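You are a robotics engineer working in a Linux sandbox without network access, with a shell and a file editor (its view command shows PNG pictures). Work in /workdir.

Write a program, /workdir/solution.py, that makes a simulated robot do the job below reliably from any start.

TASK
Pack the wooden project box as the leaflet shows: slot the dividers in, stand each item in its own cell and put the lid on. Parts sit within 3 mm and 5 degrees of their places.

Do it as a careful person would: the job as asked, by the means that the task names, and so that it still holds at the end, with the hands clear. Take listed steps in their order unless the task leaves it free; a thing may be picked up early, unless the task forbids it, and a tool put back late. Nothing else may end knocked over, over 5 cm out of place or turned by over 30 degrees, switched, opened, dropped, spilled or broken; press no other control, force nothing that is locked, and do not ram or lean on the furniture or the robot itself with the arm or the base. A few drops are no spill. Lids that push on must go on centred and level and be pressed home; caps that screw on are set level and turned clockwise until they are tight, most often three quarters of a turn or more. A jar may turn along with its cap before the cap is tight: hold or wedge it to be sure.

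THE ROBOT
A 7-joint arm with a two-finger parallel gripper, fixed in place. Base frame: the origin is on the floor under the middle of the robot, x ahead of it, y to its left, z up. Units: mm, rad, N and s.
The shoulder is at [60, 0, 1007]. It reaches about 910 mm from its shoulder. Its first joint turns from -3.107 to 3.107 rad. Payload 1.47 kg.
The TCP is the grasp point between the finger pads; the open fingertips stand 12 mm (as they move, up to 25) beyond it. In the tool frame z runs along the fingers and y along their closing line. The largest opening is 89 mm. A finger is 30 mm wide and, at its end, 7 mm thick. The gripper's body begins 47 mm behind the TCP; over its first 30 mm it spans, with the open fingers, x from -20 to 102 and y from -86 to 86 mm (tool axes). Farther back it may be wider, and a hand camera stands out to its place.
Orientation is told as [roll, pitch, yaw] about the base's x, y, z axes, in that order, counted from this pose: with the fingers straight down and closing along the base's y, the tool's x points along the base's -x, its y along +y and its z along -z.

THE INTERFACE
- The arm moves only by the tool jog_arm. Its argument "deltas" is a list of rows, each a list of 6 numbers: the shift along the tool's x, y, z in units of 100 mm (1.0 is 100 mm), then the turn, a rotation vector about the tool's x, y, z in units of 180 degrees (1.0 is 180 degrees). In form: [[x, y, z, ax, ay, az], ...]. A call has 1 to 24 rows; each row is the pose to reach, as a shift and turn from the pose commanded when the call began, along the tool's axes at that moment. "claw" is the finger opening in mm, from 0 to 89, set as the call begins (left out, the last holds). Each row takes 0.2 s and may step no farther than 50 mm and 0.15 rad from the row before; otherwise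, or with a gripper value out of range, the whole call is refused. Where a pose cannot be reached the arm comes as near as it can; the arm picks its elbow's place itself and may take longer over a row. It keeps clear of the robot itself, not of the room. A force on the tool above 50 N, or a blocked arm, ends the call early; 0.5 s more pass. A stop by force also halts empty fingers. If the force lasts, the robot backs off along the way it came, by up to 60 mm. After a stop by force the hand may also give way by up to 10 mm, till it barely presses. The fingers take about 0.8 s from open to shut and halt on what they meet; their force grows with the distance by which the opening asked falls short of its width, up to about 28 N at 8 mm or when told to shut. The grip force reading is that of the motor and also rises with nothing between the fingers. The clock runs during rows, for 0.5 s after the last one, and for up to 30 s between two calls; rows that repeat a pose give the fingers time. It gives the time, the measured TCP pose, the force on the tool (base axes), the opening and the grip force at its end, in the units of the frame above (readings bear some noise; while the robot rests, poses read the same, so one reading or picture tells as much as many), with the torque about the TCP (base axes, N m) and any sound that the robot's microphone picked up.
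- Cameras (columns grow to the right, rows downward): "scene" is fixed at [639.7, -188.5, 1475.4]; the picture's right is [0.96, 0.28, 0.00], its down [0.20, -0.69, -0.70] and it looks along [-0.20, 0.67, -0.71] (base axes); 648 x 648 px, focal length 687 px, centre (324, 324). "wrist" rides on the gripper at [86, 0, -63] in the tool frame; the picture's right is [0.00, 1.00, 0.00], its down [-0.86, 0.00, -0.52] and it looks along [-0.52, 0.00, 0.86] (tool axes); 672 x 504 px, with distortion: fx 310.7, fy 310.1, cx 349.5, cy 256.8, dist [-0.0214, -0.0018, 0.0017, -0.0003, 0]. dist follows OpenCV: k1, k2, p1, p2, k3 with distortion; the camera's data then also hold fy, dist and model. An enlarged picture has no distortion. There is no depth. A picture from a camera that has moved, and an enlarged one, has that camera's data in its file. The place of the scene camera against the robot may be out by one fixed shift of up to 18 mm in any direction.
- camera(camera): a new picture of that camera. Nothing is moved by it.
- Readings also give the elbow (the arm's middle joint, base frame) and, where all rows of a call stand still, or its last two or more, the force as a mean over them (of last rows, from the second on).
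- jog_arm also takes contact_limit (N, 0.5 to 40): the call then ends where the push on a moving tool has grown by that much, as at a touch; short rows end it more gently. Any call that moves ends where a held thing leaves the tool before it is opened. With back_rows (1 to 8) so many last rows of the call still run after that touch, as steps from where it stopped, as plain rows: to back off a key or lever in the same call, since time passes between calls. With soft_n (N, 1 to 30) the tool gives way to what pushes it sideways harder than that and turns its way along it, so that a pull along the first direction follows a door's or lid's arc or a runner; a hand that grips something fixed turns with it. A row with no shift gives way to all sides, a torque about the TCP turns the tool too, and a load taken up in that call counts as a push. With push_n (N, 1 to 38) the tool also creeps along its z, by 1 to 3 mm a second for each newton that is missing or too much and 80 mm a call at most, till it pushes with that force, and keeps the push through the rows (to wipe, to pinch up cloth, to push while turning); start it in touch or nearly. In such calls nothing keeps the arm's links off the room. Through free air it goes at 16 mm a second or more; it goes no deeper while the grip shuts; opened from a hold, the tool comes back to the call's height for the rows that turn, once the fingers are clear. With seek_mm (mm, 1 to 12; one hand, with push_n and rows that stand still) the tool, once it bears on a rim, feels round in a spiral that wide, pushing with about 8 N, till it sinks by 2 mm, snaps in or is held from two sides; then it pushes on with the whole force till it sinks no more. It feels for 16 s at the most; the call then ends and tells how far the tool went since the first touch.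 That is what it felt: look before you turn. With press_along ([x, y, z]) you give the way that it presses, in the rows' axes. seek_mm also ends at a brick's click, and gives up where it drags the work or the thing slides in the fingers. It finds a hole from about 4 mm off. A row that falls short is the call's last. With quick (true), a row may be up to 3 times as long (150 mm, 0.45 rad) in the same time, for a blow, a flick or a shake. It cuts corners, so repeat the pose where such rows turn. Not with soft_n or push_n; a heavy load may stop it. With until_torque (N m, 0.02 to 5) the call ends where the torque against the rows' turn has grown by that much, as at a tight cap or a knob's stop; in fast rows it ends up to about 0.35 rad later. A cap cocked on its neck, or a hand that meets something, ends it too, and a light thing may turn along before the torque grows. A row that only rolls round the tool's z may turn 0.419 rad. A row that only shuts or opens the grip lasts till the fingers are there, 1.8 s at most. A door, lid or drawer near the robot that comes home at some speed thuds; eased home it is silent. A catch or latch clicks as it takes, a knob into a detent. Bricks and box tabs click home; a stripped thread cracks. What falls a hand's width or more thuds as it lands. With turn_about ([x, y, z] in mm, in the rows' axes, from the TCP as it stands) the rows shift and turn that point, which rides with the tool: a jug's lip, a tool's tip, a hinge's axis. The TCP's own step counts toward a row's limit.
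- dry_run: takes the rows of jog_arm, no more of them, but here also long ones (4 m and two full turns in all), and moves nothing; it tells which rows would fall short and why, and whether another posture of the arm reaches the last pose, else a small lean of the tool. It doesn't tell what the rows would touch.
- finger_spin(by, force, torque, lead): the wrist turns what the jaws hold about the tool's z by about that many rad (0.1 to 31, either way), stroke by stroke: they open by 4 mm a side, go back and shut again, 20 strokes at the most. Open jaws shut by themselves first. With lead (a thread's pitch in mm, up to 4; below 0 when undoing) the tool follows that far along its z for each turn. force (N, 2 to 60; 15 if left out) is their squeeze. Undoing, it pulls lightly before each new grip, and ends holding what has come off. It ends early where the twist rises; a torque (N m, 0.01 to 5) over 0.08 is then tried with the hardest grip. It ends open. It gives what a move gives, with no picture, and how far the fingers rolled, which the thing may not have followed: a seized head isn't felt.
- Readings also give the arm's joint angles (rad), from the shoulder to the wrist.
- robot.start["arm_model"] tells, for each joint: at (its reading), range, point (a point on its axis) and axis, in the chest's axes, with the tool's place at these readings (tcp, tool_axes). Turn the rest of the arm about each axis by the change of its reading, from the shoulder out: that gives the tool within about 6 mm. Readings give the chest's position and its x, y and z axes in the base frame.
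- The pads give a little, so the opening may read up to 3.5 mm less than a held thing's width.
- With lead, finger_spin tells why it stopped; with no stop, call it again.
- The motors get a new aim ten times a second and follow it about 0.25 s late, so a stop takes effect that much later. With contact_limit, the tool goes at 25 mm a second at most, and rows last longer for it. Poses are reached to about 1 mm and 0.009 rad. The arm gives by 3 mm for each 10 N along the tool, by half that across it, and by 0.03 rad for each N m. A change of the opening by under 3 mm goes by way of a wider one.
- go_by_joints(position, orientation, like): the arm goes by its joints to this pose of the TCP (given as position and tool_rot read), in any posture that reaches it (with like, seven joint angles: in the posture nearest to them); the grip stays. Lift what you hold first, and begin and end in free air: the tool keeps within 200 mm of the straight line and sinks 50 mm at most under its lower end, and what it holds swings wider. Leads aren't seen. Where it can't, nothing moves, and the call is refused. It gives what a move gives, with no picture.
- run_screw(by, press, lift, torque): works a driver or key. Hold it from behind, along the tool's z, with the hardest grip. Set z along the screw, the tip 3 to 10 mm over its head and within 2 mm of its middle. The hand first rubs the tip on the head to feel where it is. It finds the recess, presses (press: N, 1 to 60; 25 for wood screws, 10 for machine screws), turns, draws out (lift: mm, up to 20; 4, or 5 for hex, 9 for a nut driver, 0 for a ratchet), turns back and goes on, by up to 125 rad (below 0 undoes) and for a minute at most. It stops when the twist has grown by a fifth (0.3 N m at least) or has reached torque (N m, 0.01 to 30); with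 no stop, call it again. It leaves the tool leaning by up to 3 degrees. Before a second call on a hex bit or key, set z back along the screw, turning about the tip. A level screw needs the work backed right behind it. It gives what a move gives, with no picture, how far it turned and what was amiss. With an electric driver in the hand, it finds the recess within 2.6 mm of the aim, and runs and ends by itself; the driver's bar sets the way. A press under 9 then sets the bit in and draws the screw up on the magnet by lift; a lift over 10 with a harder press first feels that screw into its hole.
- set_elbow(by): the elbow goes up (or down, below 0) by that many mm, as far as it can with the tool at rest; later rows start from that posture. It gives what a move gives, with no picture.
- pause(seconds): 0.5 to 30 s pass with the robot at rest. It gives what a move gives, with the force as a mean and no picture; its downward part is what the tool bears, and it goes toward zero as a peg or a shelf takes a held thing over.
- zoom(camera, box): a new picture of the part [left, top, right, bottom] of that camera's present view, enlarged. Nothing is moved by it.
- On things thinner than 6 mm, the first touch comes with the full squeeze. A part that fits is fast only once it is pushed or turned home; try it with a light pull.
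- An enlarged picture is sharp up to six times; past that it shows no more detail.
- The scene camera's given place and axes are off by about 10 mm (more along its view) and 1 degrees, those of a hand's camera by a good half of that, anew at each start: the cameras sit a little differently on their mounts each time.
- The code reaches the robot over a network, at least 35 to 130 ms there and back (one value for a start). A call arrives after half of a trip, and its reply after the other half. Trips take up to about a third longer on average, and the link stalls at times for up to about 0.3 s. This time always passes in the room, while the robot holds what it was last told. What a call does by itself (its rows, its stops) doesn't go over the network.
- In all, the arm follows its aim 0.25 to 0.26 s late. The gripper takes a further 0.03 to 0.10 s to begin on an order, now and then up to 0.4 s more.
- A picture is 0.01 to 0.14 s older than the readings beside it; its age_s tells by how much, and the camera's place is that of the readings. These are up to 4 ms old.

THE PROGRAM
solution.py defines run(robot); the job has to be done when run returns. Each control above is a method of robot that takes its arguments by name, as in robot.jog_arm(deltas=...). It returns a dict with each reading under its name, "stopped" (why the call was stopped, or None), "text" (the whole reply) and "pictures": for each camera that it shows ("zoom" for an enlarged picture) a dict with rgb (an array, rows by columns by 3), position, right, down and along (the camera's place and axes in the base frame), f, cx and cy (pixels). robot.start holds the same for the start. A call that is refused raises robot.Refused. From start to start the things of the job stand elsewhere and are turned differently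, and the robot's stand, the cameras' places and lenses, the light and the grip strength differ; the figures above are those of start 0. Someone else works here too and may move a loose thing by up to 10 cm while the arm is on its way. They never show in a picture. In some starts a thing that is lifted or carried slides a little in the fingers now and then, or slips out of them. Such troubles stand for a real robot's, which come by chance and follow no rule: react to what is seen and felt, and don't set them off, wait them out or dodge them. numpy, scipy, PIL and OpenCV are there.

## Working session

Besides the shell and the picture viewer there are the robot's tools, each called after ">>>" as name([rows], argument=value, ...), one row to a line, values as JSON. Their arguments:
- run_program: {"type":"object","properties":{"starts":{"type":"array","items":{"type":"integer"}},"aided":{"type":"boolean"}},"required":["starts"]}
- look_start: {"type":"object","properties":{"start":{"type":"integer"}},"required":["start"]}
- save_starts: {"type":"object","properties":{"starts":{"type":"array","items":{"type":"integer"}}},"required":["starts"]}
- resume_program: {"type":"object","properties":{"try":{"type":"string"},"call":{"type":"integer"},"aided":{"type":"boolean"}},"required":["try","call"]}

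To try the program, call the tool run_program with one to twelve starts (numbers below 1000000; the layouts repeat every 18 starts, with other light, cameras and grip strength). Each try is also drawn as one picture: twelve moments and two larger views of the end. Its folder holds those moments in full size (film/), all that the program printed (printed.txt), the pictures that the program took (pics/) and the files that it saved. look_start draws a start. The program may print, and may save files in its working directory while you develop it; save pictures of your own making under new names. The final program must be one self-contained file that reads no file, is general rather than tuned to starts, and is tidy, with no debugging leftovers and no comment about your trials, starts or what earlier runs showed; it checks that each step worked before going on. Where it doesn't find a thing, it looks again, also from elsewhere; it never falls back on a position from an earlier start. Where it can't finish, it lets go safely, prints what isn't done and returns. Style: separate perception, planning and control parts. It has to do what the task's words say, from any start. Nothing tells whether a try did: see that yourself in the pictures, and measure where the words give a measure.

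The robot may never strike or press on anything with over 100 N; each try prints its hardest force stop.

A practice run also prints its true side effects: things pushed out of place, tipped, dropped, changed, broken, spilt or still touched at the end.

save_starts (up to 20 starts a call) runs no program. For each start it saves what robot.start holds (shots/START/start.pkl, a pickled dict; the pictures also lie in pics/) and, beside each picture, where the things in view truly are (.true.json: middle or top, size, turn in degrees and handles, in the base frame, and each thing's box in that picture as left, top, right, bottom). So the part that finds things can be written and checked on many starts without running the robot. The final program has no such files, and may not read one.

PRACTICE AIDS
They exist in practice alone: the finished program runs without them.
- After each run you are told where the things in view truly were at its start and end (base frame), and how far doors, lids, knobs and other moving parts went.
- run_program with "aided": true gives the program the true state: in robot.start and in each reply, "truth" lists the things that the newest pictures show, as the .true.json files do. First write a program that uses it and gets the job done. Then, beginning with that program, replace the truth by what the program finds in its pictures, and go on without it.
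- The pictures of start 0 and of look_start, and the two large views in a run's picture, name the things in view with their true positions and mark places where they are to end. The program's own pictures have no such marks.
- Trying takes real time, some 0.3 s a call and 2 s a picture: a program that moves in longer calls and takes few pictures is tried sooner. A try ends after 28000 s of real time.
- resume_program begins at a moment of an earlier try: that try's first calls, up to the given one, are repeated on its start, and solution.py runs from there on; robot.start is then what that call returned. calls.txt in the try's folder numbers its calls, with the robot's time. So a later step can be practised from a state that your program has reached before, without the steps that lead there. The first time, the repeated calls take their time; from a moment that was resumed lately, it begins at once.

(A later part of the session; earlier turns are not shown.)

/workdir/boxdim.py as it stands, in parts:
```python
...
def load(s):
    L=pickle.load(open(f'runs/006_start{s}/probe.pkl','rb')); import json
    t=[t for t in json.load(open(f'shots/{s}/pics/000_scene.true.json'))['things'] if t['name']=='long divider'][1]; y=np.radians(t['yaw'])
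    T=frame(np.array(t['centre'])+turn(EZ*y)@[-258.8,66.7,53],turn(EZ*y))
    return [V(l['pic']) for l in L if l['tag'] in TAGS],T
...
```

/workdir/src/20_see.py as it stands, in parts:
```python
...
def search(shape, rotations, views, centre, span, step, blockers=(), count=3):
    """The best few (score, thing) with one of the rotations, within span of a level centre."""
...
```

```bash
cd /workdir && cat src/50_job.py build.py ed.py lg.sh devhead.py devtail.py
```

```text
# ----------------------------------------------------------------------------------------
# Control: the steps of the job
# ----------------------------------------------------------------------------------------

BENCH_HEIGHTS = (750, 710, 790)


def surroundings(thing, margin):
    """Points that frame a thing with a margin."""
    return (thinned(thing.skin, 60)[:, None] + margin * np.r_[np.eye(3), -np.eye(3)]).reshape(-1, 3)


class Packer:
    def __init__(self, robot):
        self.arm, self.scene = Arm(robot), Scene()
        self.plan = Planner(Kinematics(robot.start), self.scene)
        self.held, self.hold, self.hold_as_seen = None, None, None

    # ---- moving about

    def travel(self, goal, opening=None):
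        """Goes to the goal, clear of everything known, with whatever the hand holds."""
        arm = self.arm
        points = np.vstack([hand_shape(round(width), True).skin[::2]
                            for width in (arm.opening, opening or arm.opening)])
        if self.held:
            points = np.vstack([points, to_world(self.hold, PARTS[self.held][0].skin)])
        poses, start = [], arm.aim
        for stop in self.plan.route(start, goal, points, self.scene.others(self.held)):
            if sum(gap(start, stop)) > 1e-3:
                poses += self.plan.between(start, stop, eased(*self.plan.extent(start, stop)))
            start = stop
        options = {} if opening is None else {"claw": float(opening)}
        arrived = arm.follow(poses + [goal], **options)
        self.check_hold()
        if not arrived:
            raise Trouble("the arm was stopped on its way")

    def check_hold(self):
        if self.held and self.arm.opening < self.arm.held_width:
            self.scene.things[self.held] = self.scene.rested(self.carried)
            self.arm.picture("scene", surroundings(self.scene[self.held], 150))  #D
            self.held = None
            raise Dropped("it slipped out of the fingers")

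    @property
    def carried(self):
        return Thing(PARTS[self.held][0], self.arm.pose @ self.hold)

    def unfold(self, toward):
        """Brings the arm high over the table's edge with its elbow up."""
        kinematics = self.plan.arm
        azimuth = kinematics.azimuth(toward)
        pose = frame(kinematics.shoulder + 430 * level(azimuth) + 95 * EZ, fingers_down(azimuth))
        self.arm.go_by_joints(pose, kinematics.solve([pose])[0][0])

    def look(self, target, distance, heading, slant=ANY, framing=None):
        """A list with the view of the target from there, or empty if the arm can't get there."""
        pose = self.plan.viewpoint(target, distance, heading, slant)
        if pose is None:
            return []
        self.travel(pose, 89)
        return [self.arm.picture("wrist", framing)]

    def look_twice(self, target, distance, slant, framing=None):
        """Views of the target from two opposite sides, with little turning of the wrist."""
        kinematics = self.plan.arm
        heading = kinematics.azimuth(target) + np.clip(kinematics.twist(self.arm.aim), -1.6, 1.6)
        return (self.look(target, distance, heading, slant, framing)
                + self.look(target, distance, heading, -slant, framing))

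    # ---- finding things

    def facing_robot(self, box):
        """The box with its front toward the robot."""
        away = box.pose[:3, 1] @ self.plan.outward(box.middle) > 0
        return box if away else Thing(BOX, box.pose @ frame(rotation=turn(np.pi * EZ)))

    def spot_box(self):
        """The box's rough pose, from the fixed camera."""
        view = self.arm.picture("scene")
        eye, along = view.eye, view.pose[:3, 2]
        for height in BENCH_HEIGHTS:
            centre = eye + along * (height + BOX.middle[2] - eye[2]) / along[2]
            score, box = find_flat(BOX, [view], centre, 400)[0]
            if score > 0.55:
                return self.facing_robot(box)
        raise Trouble("the box was not found")

    def overview(self):
        """Views that cover the board."""
        box, views = self.scene["box"].pose, []
        for x, y in ((290, 70), (260, -110), (0, -110), (-290, -130), (-290, 30)):
            views += self.look(to_world(box, (x, y, 0)), 390, bearing(box[:, 1]))
        return views

    def survey(self):
        """Finds the box, calibrates the cameras on it and finds all the other things."""
        arm, scene = self.arm, self.scene
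        box = self.spot_box()
        self.unfold(box.middle)
        scene.things["box"] = box
        wide = self.overview()
        box = self.facing_robot(find_flat(BOX, wide[len(wide) // 2:][:1], box.middle, 90)[0][1])
        scene.things["box"], _ = calibrate(arm.cameras["wrist"], wide, box)
        scene.balance(arm.cameras["wrist"], wide)
        scene.find_furniture(wide)
        box, close = scene["box"], []
        for turned, distance, slant in ((1, 250, 0.55), (1, 230, 0), (0, 220, 0), (0, 270, 0.4),
                                        (-1, 230, 0), (-1, 250, 0.55)):
            heading = bearing(box.pose[:, 1]) + turned * QUARTER
            close += self.look(box.middle + 15 * EZ, distance, heading, slant * level(heading),
                               surroundings(box, 15))
        scene.things["box"], share = calibrate(arm.cameras["wrist"], wide + close, box)
        arm.picture("scene", surroundings(scene["box"], 50))  #D
        LOG("box", scene["box"].pose[:3, 3], np.degrees(bearing(scene["box"].pose[:, 0])), share, arm.cameras["wrist"].error * [1, 1, 1, 100, 100, 100], len(wide), len(close))  #D
        if share < 0.6:
            raise Trouble("the box could not be measured")
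        scene.find_furniture(wide)
        scene.find_rack(wide)
        for name in PARTS:
            if name not in scene.things:
                scene.find(name, wide)

    def confirm(self, name, views):
        """Measures a part anew; tells whether it is about where it was thought to be."""
        score, thing = self.scene.refine(name, self.scene[name], views, 12) if views else (0, None)
        LOG("confirm", name, len(views), score, thing and WHERE(self.scene, thing))  #D
        if score > SURE:
            self.scene.things[name] = thing
        return score > SURE

    def glance(self, name):
        """Confirms a part from where the hand is."""
        return self.confirm(name, [self.arm.picture("wrist", surroundings(self.scene[name], 22))])

    def inspect(self, name):
        """Confirms a part from two sides."""
        thing = self.scene[name]
        if thing.shape in (LONG, SHORT):
            across = level(bearing(thing.pose[:, 0]) + QUARTER)
        else:
            across = np.cross(EZ, self.plan.outward(thing.middle))
        return self.confirm(name, self.look_twice(thing.middle, 170 + 0.7 * thing.shape.radius,
                                                  0.38 * across, surroundings(thing, 22)))

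    def locate(self, name):
        """Makes sure where a part is; if it has gone, looks round there and then everywhere."""
        scene, searches = self.scene, [self.overview, self.overview]
        if name in scene.things:
            if self.inspect(name):
                return
            last = scene[name].middle
            across = 0.3 * np.cross(EZ, self.plan.outward(last))
            searches.insert(0, functools.partial(self.look_twice, last, 290, across))
        for look_round in searches:
            views = look_round()
            scene.things.pop(name, None)
            if scene.find(name, views) and self.inspect(name):
                return
        raise Trouble("it was not found")

    # ---- handling things

    def pick(self, name, move):
        """Takes a part up."""
        arm, scene = self.arm, self.scene
        thing, tool, out = scene[name], move.pick.tool, way_out(move.pick.tool)
        LOG("move", name, "w", move.grip.width, "tilt", np.degrees(np.arccos(min(1, -tool[2, 2]))), np.degrees(np.arccos(min(1, -move.place.tool[2, 2]))), "cost", move.cost, "to", WHERE(scene, Thing(thing.shape, move.target)))  #D
        self.travel(shifted(tool, HOVER * out), move.pick.opening)
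        if not self.glance(name) or np.linalg.norm(scene[name].middle - thing.middle) > 4:
            raise Trouble("it is not where it was")
        if thing.stands and scene[name].stands:
            thing, tool = scene[name], shifted(tool, scene[name].middle - thing.middle)
        scene.things[name] = thing
        arm.glide(shifted(tool, 35 * out))
        if not arm.feel(tool, 5) and gap(arm.pose, tool)[0] > 2.5:
            raise Trouble("the fingers met something")
        arm.fingers(0)
        LOG("grip", name, arm.opening, move.grip.width)  #D
        if not max(move.grip.width - 6, 0.2) < arm.opening < move.grip.width + 3:
            arm.fingers(move.pick.opening)
            raise Trouble("the fingers did not close on it")
        self.held, arm.held_width = name, arm.opening / 2
        self.hold = between_pads(thing.shape, inverse(arm.pose) @ thing.pose)
        self.hold_as_seen = None
        self.review_hold()
        arm.glide(shifted(arm.aim, HOVER * EZ))
        self.check_hold()

    def review_hold(self):
        """Looks whether the held part has moved in the fingers, and notes by how much."""
        arm, thing = self.arm, self.carried
        views = [arm.picture("wrist", surroundings(thing, 18))]
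        if thing.shape in (LONG, SHORT): arm.picture("scene", np.r_[surroundings(thing, 45), surroundings(self.scene["box"], 45) if self.scene.in_box(thing.middle) else thing.skin])  #D
        score, seen = fit_in_hand(thing, views, arm.pose)
        seen, before = inverse(arm.pose) @ seen.pose, self.hold_as_seen
        slide = seen @ inverse(self.hold if before is None else before)
        skin = to_world(self.hold, thing.shape.skin)
        moved = np.linalg.norm(to_world(slide, skin) - skin, axis=1).max()
        LOG("hold", self.held, score, "moved", moved, (slide @ self.hold - self.hold)[:3, 3], np.degrees(turn_vector(slide[:3, :3])))  #D
        if thing.shape in (LONG, SHORT): moved = 0  #D
        if moved > (5 if before is None else 3) and score > 0.25:
            self.hold, self.hold_as_seen = slide @ self.hold, seen
            LOG("SLID", self.held)  #D
        elif before is None:
            self.hold_as_seen = seen

    def tool_for(self, planned, target):
        """The tool's pose, near the planned one, that puts the held part at the target."""
        wanted = planned @ self.hold
        if PARTS[self.held][0].is_round:
            rotation = turn_between(wanted[:3, 2], target[:3, 2]) @ wanted[:3, :3]
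        else:
            rotation = max(yawed(target[:3, :3], (0, np.pi)), key=lambda r: r[:, 0] @ wanted[:3, 0])
        return frame(target[:3, 3], rotation) @ inverse(self.hold)

    def stand(self, tool):
        """Lowers the held part till it touches; tells whether that was at the tool's pose."""
        arm = self.arm
        if arm.feel(shifted(tool, 5 * EZ), 5):
            arm.feel(shifted(tool, -6 * EZ), 2.5, 1.3)
        self.check_hold()
        LOG("stand", (arm.pose - tool)[:3, 3])  #D
        if arm.pose[2, 3] > tool[2, 3] + 12:
            return False
        arm.settle(tool)
        return True

    def work_home(self, tool):
        """Lowers the held part into its seat, wiggling it where it catches, and presses it home."""
        arm, is_lid = self.arm, self.held == "lid"
        depth, play = (LID_LIP, LID_LIP / 2) if is_lid else (BOX_RIM - BOX_FLOOR, 6)
        along, across = (tool @ self.hold)[:3, :2].T
        arm.glide(shifted(tool, (depth + 6) * EZ))
        home = tool
        for x, y in ((0, 0), (0, 0), (1.2, 0), (-1.2, 0), (0, 1.4), (0, -1.4), (2.4, 0), (-2.4, 0), (0, 0)):
            arm.feel(shifted(home, -4 * EZ), 3, 2)
            self.check_hold()
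            left = arm.pose[2, 3] - tool[2, 3]
            LOG("work", to_local(tool, arm.pose[:3, 3]), left)  #D
            if left < play:
                pressed = not arm.feel(shifted(home, -14 * EZ), 14 if is_lid else 7, 1.2)
                LOG("pressed", pressed, to_local(tool, arm.pose[:3, 3]), arm.force)  #D
                return pressed
            home = shifted(tool, x * along + y * across)
            resting = shifted(home, (left - 1.5) * EZ)
            arm.follow([shifted(resting, level(angle)) for angle in np.linspace(0, 2 * np.pi, 9)]
                       + [resting])
        return False

    def set_down(self, stance, target):
        """Puts the held part at the target and lets go; tells whether it would go there."""
        arm, is_round = self.arm, PARTS[self.held][0].is_round
        for _ in range(2):
            self.travel(shifted(self.tool_for(stance.tool, target), HOVER * EZ))
            self.review_hold()
            tool = self.tool_for(stance.tool, target)
            if gap(arm.aim, shifted(tool, HOVER * EZ))[0] > 0.1:
                self.travel(shifted(tool, HOVER * EZ))
            if self.stand(tool) if is_round else self.work_home(tool):
                self.let_go(stance.opening)
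                return True
            arm.glide(shifted(tool, HOVER * EZ))
        return False

    def let_go(self, opening):
        arm = self.arm
        self.scene.things[self.held] = self.scene.rested(self.carried)
        self.held = None
        arm.fingers(opening)
        arm.glide(shifted(arm.aim, HOVER * way_out(arm.aim)))

    def move(self, name):
        """Makes a part's next move; where it does not go in, it is put back."""
        origin, move = self.scene[name].pose, self.plan.next_move(name)
        self.pick(name, move)
        if not self.set_down(move.place, move.target):
            self.set_down(move.pick, origin)
            raise Trouble("it met something on the way down")

    def withdraw(self):
        """Sets down what the hand still holds and raises the hand clear of the things."""
        arm, floor = self.arm, self.scene["box"].pose[2, 3]
        if self.held:
            arm.feel(shifted(arm.aim, (floor - arm.aim[2, 3]) * EZ), 3)
            self.let_go(arm.opening + 8)
        if arm.aim[2, 3] < floor + 130:
            arm.glide(shifted(arm.aim, (floor + 140 - arm.aim[2, 3]) * EZ))

    def pack(self, name):
        """Moves a part, by as many moves as it takes, till it is seen in its place."""
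        scene = self.scene
        if name not in scene.things or not scene[name].stands:
            self.locate(name)
        for _ in range(6):
            DUMP(self)  #D
            if scene.packed(name):
                return
            try:
                self.arm.raise_elbow()
                self.move(name)
                if scene[name].stands and self.glance(name) and scene.packed(name):
                    return
            except Trouble as trouble:
                print(f"{name}: {trouble}")
                LOG("TROUBLE", name, trouble)  #D
                self.withdraw()
            self.locate(name)
        if not scene.packed(name):
            raise Trouble("it is not in its place")

    def run(self):
        self.survey()
        for name in PARTS:
            try:  #D
                self.pack(name)  #D
            except Trouble as trouble:  #D
                LOG("FAILED", name, trouble)  #D
            continue  #D
            self.pack(name)


def between_pads(shape, hold):
    """A pose in the tool frame as the closing pads leave it: centred and square to them."""
    if shape.is_round or shape is LID:
        axis = hold[:3, 2]
        squared = turn_between(axis, unit(axis * (1, 0, 1)))
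    else:
        squared = turn_between(hold[:3, 1], np.sign(hold[1, 1]) * EY)
    return frame(hold[:3, 3] * (1, 0, 1), squared @ hold[:3, :3])


def run(robot):
    packer = Packer(robot)
    try:
        packer.run()
    except Trouble as trouble:
        print(trouble)
    print("Not done:", [name for name in PARTS if not packer.scene.packed(name)])
import glob,sys
src=''.join(open(f).read() for f in sorted(glob.glob('/workdir/src/*.py')))
if sys.argv[1:]==['final']: src=''.join(l for l in src.splitlines(True) if not l.rstrip().endswith('#D'))
else: src=src+''.join(open(f).read() for f in sys.argv[1:])+'\n'+open('/workdir/devhead.py').read()+open('/workdir/devtail.py').read()
compile(src,'solution.py','exec'); open('/workdir/solution.py','w').write(src); print(len(src.splitlines()),'lines')
def sub(f,a,b):
    f='/workdir/src/'+{'h':'00_head','s':'10_shapes','v':'20_see','p':'30_plan','a':'40_arm','j':'50_job'}[f]+'.py'
    s=open(f).read(); assert s.count(a)==1,(f,a,s.count(a)); open(f,'w').write(s.replace(a,b))
def span(f,a,z,b):
    f='/workdir/src/'+{'h':'00_head','s':'10_shapes','v':'20_see','p':'30_plan','a':'40_arm','j':'50_job'}[f]+'.py'
    s=open(f).read(); assert s.count(a)==1,(f,a,s.count(a)); i=s.index(a); j=s.index(z,i+1) if z else len(s); open(f,'w').write(s[:i]+b+s[j:])
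#!/bin/sh
# lg.sh run from to
awk -v a=$2 -v b=$3 '$1>=a && $1<=b' /workdir/runs/$1/log.txt | grep -v "   refine" | sed -e "s/{'contact_limit': \([0-9.]*\)}/L\1/; s/stopped in row \([0-9]*\): the force on the tool changed.*/TOUCH \1/; s/; the commanded.*//; s/  */ /g; s/\[ /[/g; s/ \]/]/g; s/{} //; s/ q \[[^]]*\]//" | cut -c1-190
import sys as _sys, time as _time
def LOG(*a):
    import numpy as np
    with np.printoptions(precision=2,suppress=True,linewidth=250):
        s=' '.join(f'{x:.2f}' if isinstance(x,(float,np.floating)) else str(x) for x in a)
    if _LOGFILE: print(_N[0],s,file=open(_LOGFILE,'a'))
    else: print(_N[0],s)
def WHERE(scene,t):
    P=inverse(scene['box'].pose)@t.pose
    return f"[{P[0,3]:.1f} {P[1,3]:.1f} {P[2,3]:.1f}] lean {np.degrees(lean(P)):.1f} yaw {np.degrees(bearing(P[:3,2] if lean(P)>.5 and t.shape.is_round else P[:3,0])):.1f}"
_LOGFILE=None; _N=[0]

def DUMP(p):
    import pickle
    if _LOGFILE: pickle.dump((_N[0],{n:t.pose for n,t in p.scene.things.items()},{n:(c.error,c.gain) for n,c in p.arm.cameras.items()}),open('state.pkl','ab'))

_run = run
class _Rec:
    def __init__(s, r):
        import pickle
        s._r = r; s.start = r.start; s.Refused = r.Refused; s._f = open('rec.pkl', 'wb'); s._put('start', {}, r.start)
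    def _put(s, name, kw, rep):
        import pickle
        rep = dict(rep)
        rep['pictures'] = {k: dict(p, rgb=cv2.imencode('.png', np.asarray(p['rgb']), [cv2.IMWRITE_PNG_COMPRESSION, 1])[1]) for k, p in rep.get('pictures', {}).items()}
        pickle.dump((name, kw, rep), s._f); s._f.flush()
    def __getattr__(s, name):
        def f(**kw):
            _N[0] += 1
            rep = getattr(s._r, name)(**kw); s._put(name, kw, rep); return rep
        return f
def run(robot):
    global _LOGFILE
    _LOGFILE = 'log.txt'; t = _time.process_time()
    try: _run(_Rec(robot))
    finally: LOG('cpu', _time.process_time() - t)
```

```bash
cd /workdir && cat dev.py data.py; ls runs; nproc; free -g
```

```text
import glob,sys,time,pickle,json
for _f in ['/workdir/devhead.py']+sorted(glob.glob('/workdir/src/*.py')): exec(compile(open(_f).read(),_f,'exec'))
from data import *
np.set_printoptions(suppress=True,linewidth=200,precision=2)
R0=np.diag([-1.,1,-1])
def pviews(s,tags,cam=None):
    if cam is None:
        cam=Camera(5,.01); cam.error=np.array(MOUNTS[s])*[1,1,1,.01,.01,.01]
    out=[]
    for l in probe(s):
        if l['tag'] in tags or l['tag'].rstrip('0123456789') in tags:
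            v=View(l['pic'],cam,Thing(hand_shape(round(l['opening'])),frame(l['pos'],Rotation.from_euler('xyz',l['rot']).as_matrix()@R0))); v.tag=l['tag']; v.truth=l['truth']; out.append(v)
    return out
def draw(v,things,k=1,crop=None,blockers=(),size=None,text=None):
    o=np.zeros(2)
    if crop is not None:
        c=v.project(crop[0]); r=crop[1]*v.f/to_local(v.pose,crop[0])[2]; k=size/(2*r); o=c-r; sz=(size,size)
    else: sz=tuple(int(x) for x in v.size*k)
    im=cv2.warpAffine(v.rgb,np.array([[k,0,-k*o[0]],[0,k,-k*o[1]]],float),sz,flags=cv2.INTER_CUBIC)
    for t in things:
        for p in (v.project(v.edges_of(t,lambda p:v.shows(p,blockers))[0])-o)*k:
            cv2.circle(im,(int(round(p[0])),int(round(p[1]))),1 if min(sz)>400 else 0,(0,255,0),-1)
    if text: cv2.putText(im,text,(3,13),0,.45,(255,255,255),1)
    return im
def show(ims,n,name='a'):
    h=max(i.shape[0] for i in ims); w=max(i.shape[1] for i in ims)
    ims=[np.pad(i,((0,h-i.shape[0]),(0,w-i.shape[1]),(0,0))) for i in ims]
    while len(ims)%n: ims.append(ims[0]*0)
    cv2.imwrite(f'/workdir/v/{name}.png',np.vstack([np.hstack(ims[i:i+n]) for i in range(0,len(ims),n)])[...,::-1])
def true_items(s):
    T=[t for t in truth(s) if 'divider' not in t['name']]; out={}
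    for (name,shape,_),t in zip(ITEMS,T):
        if not t['tilt']: out[name]=Thing(shape,frame([*t['centre'][:2],t['foot_top_z'][0]]))
    return out
def cal(s):
    cam=Camera(5,.01); cam.error,P=pickle.load(open(f'/workdir/v/cal{s}.pkl','rb')); return cam,Thing(BOX,P)
def world(s):
    W=Scene(); sh=dict(box=BOX,board=BOARD,table=TABLE,leaflet=LEAFLET,rack=EMPTY_RACK); sh.update({n:p[0] for n,p in PARTS.items()})
    W.things={n:Thing(sh[n],P) for n,P in pickle.load(open(f'/workdir/v/world{s}.pkl','rb')).items()}; return W
def dry(W,P,quiet=True):
    for n in PARTS:
        for k in range(4):
            t=time.time()
            try: m=P.next_move(n)
            except Trouble: print(n,'NO MOVE',time.time()-t); W.things[n]=Thing(W[n].shape,W.place_of(n)); break
            W.things[n]=Thing(W[n].shape,m.target); d=lambda s:f"tilt {np.degrees(np.arccos(-s.tool[2,2].clip(-1,1))):.0f} roll {np.degrees(s.tool[2,1]):.0f} tw {np.degrees(P.arm.twist(s.tool)):.0f} op {s.opening:.0f} c {s.cost:.2f}"
            done=W.in_box(m.target[:3,3])
            if not(quiet and done and n!='lid'): print(f"  {n:16} w {m.grip.width:.0f} g {m.grip.cost:.2f} | {d(m.pick)} | {d(m.place)} | {WHERE(W,W[n])} {time.time()-t:.1f}s")
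            if done: break
def rec(run):
    out=[]; f=open(glob.glob(f'/workdir/runs/{run}*/rec.pkl')[0],'rb')
    while True:
        try: out.append(pickle.load(f))
        except Exception: return out
def rpose(R,n):
    while 'position' not in R[n][2]: n-=1
    r=R[n][2]; return frame(r['position'],Rotation.from_euler('xyz',r['tool_rot']).as_matrix()@R0), r['opening']
def rview(R,n,cam):
    p=dict(R[n][2]['pictures']['zoom']); p['rgb']=cv2.imdecode(p['rgb'],-1); P,o=rpose(R,n)
    return View(p,cam,Thing(hand_shape(round(o),R[n][1]['camera']=='scene'),P))
def zooms(R,a,b): return [n for n in range(a,min(b+1,len(R))) if R[n][0]=='zoom']
import pickle,json,numpy as np
MOUNTS={3:[-5.29,-0.07,1.97,-0.82,0.64,0.26],6:[-3.31,-4.47,1.61,-0.09,0.02,0.47],8:[-2.65,-0.98,-0.78,0.51,-0.73,-0.04],10:[-3.39,-3.18,-5.35,0.24,-0.02,-0.4],13:[3.6,-3.7,-1.5,0.33,1.2,0.25],17:[6.17,-1.44,-8.07,0.62,0.25,-0.35]}
def truth(s): return json.load(open(f'/workdir/shots/{s%18}/pics/000_scene.true.json'))['things']
def boxpose(s):
    t=[t for t in truth(s) if t['name']=='long divider'][1]; y=np.radians(t['yaw']); c,n=np.cos(y),np.sin(y)
    T=np.eye(4); T[:3,:3]=[[c,-n,0],[n,c,0],[0,0,1]]; T[:3,3]=np.array(t['centre'])+T[:3,:3]@[-258.8,66.7,-18]; return T
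def probe(s): return pickle.load(open(f'/workdir/runs/006_start{s}/probe.pkl','rb'))
def start(s): return pickle.load(open(f'/workdir/shots/{s}/start.pkl','rb'))
002_start0
003_start0
004_start0
005_start0
006_start10
006_start13
006_start17
006_start3
006_start6
006_start8
007_start8
008_start19
008_start20
008_start21
008_start22
008_start24
008_start35
009_start19
009_start22
009_start35
2
               total        used        free      shared  buff/cache   available
Mem:               3           0           3           0           0           3
Swap:              0           0           0
```

View /workdir/start0/pics/000_scene.png

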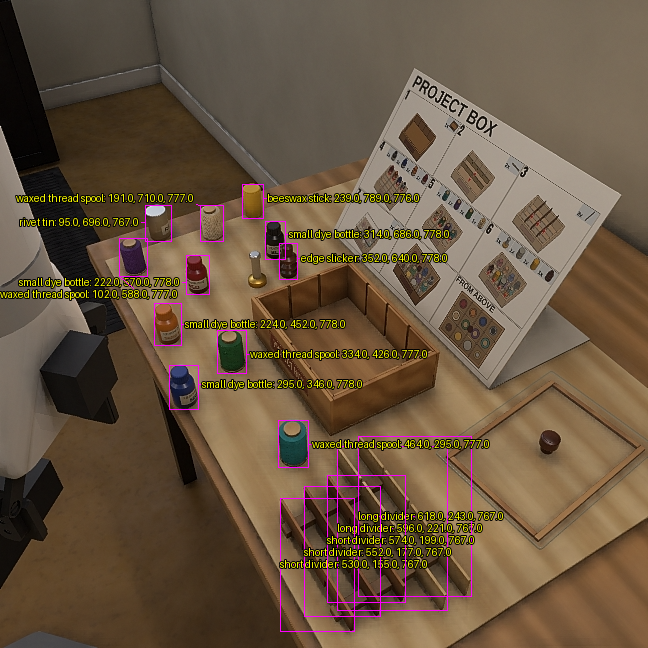

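```bash
cd /workdir && ls runs/008_start19 runs/008_start19/film; du -sh runs/*; df -h . | tail -1; grep -c . runs/008_start*/log.txt; grep -h "TROUBLE" runs/008_start*/log.txt | cut -d' ' -f3- | sed 's/^[a-z]* [a-z]* [0-9]* *//' | sort | uniq -c
```

```text
runs/008_start19:
calls.txt
film
film.png
log.txt
pics
printed.txt
rec.pkl
solution.py
state.pkl

runs/008_start19/film:
00_0s.png
01_77s.png
02_166s.png
03_260s.png
04_403s.png
05_769s.png
06_948s.png
07_1325s.png
08_1635s.png
09_2014s.png
10_2748s.png
11_2911s.png
13M	runs/002_start0
44M	runs/003_start0
60M	runs/004_start0
75M	runs/005_start0
40M	runs/006_start10
40M	runs/006_start13
41M	runs/006_start17
41M	runs/006_start3
41M	runs/006_start6
41M	runs/006_start8
82M	runs/007_start8
259M	runs/008_start19
228M	runs/008_start20
318M	runs/008_start21
292M	runs/008_start22
285M	runs/008_start24
278M	runs/008_start35
23M	runs/009_start19
25M	runs/009_start22
24M	runs/009_start35
/dev/vda        252G  3.7G   78G   5% /
runs/008_start19/log.txt:2145
runs/008_start20/log.txt:1647
runs/008_start21/log.txt:2158
runs/008_start22/log.txt:1995
runs/008_start24/log.txt:1962
runs/008_start35/log.txt:1865
     12 it is not where it was
     86 it met something on the way down
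      5 it slipped out of the fingers
     32 met something on the way down
      4 the arm was stopped on its way
      2 the fingers did not close on it
     36 the fingers met something
     15 the hand cannot get at it
```

```bash
cd /workdir && grep -h -o "stopped in row.*" runs/008_start*/log.txt | sed 's/[0-9.]\+/N/g' | sort | uniq -c | cut -c1-330; cat > k.py <<'E'
from dev import *
import re
for s in (20,22):
    q=[(int(l.split()[0]),float(re.search(r' q \[ *(\S+)',l).group(1))) for l in open(f'runs/008_start{s}/log.txt') if ' q [' in l]
    print(s,[v for n,v in q[:400:6]])
def states(run):
    out=[]; f=open(glob.glob(f'/workdir/runs/{run}*/state.pkl')[0],'rb')
    while True:
        try: out.append(pickle.load(f))
        except Exception: return out
S=states('008_start24'); print(len(S))
E
python3 k.py; grep -n "purple" runs/008_start24/log.txt | cut -c1-200 | head -12; grep -h "slipped" runs/008_start*/log.txt
```

```text
   1558 stopped in row N: the force on the tool changed by as much as was asked; the commanded pose now lies on the row's line, as far along as the tool got  
      4 stopped in row N: the held thing left the tool; the commanded pose is now the measured one  
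20 [-0.4, 1.3, 1.5, 2.8, 2.6, 1.6, 2.2, 2.2, 2.5, 2.4, 2.4, 2.3, 2.3, 2.3, 2.2, 2.3, 2.3, 2.3, 2.2, 2.2, 2.2, 2.2, 2.2, 2.2, 2.2, 0.8, 0.9, 1.0, 0.5, 0.8, 0.7, 0.7, 0.7, 0.7, 0.7, 0.8, 0.4, 0.4, 0.4, 0.4, 0.4, 0.4, 0.4, 0.8, 1.0, 0.7, 0.4, -0.0, -0.3, -0.6, -0.5, -0.6, -0.7, -0.3, -0.6, -0.3, -0.3, -0.1, -0.1, 0.2, 0.3, 0.3, 0.6, 0.5, 0.3, 0.3, 0.1]
22 [-0.3, 0.4, 0.5, 0.5, 0.8, 0.1, -0.2, 0.3, 0.7, -0.8, -0.3, -0.0, -0.4, -0.9, -0.8, -0.8, -0.7, -0.8, -0.7, -0.7, -0.7, -0.7, -0.7, -0.7, -0.7, -0.6, -0.6, -0.6, -0.6, -0.6, -0.5, -0.3, -0.2, 0.8, 0.4, 0.4, 0.2, 0.3, -0.1, -0.1, -0.1, -0.8, 0.7, 0.6, 0.2, -0.2, -0.5, -1.5, -1.0, -1.1, -1.2, -1.0, -1.0, -2.1, -2.1, -0.8, -0.8, -0.7, -0.6, -0.5, -0.7, -0.6, -0.5, -0.3, -0.6, -0.6, -0.6]
52
29:25    refine purple spool [(0.66, '[-416.7 40.8 8.9] lean 91.0 yaw -176.5'), (0.56, '[-416.4 40.7 10.1] lean 91.7 yaw -176.4')]
30:25    refine purple spool [(0.66, '[-416.7 40.9 8.9] lean 91.0 yaw -176.1'), (0.56, '[-416.4 40.7 10.2] lean 91.6 yaw -176.3')]
31:25 find purple spool 0.66 [-416.7 40.9 8.9] lean 91.0 yaw -176.1
788:635    refine purple spool [(0.82, '[-417.0 40.2 8.9] lean 91.0 yaw -176.2'), (0.7, '[-417.0 40.2 9.6] lean 90.7 yaw -176.2')]
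789:635 confirm purple spool 2 0.82 [-417.0 40.2 8.9] lean 91.0 yaw -176.2
792:636 TROUBLE purple spool the hand cannot get at it
795:640    refine purple spool [(0.82, '[-416.9 40.8 8.9] lean 91.0 yaw -176.3'), (0.7, '[-416.9 40.8 9.1] lean 90.7 yaw -176.2')]
796:640 confirm purple spool 2 0.82 [-416.9 40.8 8.9] lean 91.0 yaw -176.3
799:641 TROUBLE purple spool the hand cannot get at it
802:645    refine purple spool [(0.82, '[-416.8 40.7 8.9] lean 91.0 yaw -176.4'), (0.7, '[-416.8 40.7 8.9] lean 90.6 yaw -176.2')]
803:645 confirm purple spool 2 0.82 [-416.8 40.7 8.9] lean 91.0 yaw -176.4
806:646 TROUBLE purple spool the hand cannot get at it
116 TROUBLE short divider 1 it slipped out of the fingers
404 TROUBLE short divider 3 it slipped out of the fingers
420 TROUBLE short divider 3 it slipped out of the fingers
1158 TROUBLE leather stamp it slipped out of the fingers
974 TROUBLE rivet tin it slipped out of the fingers
```

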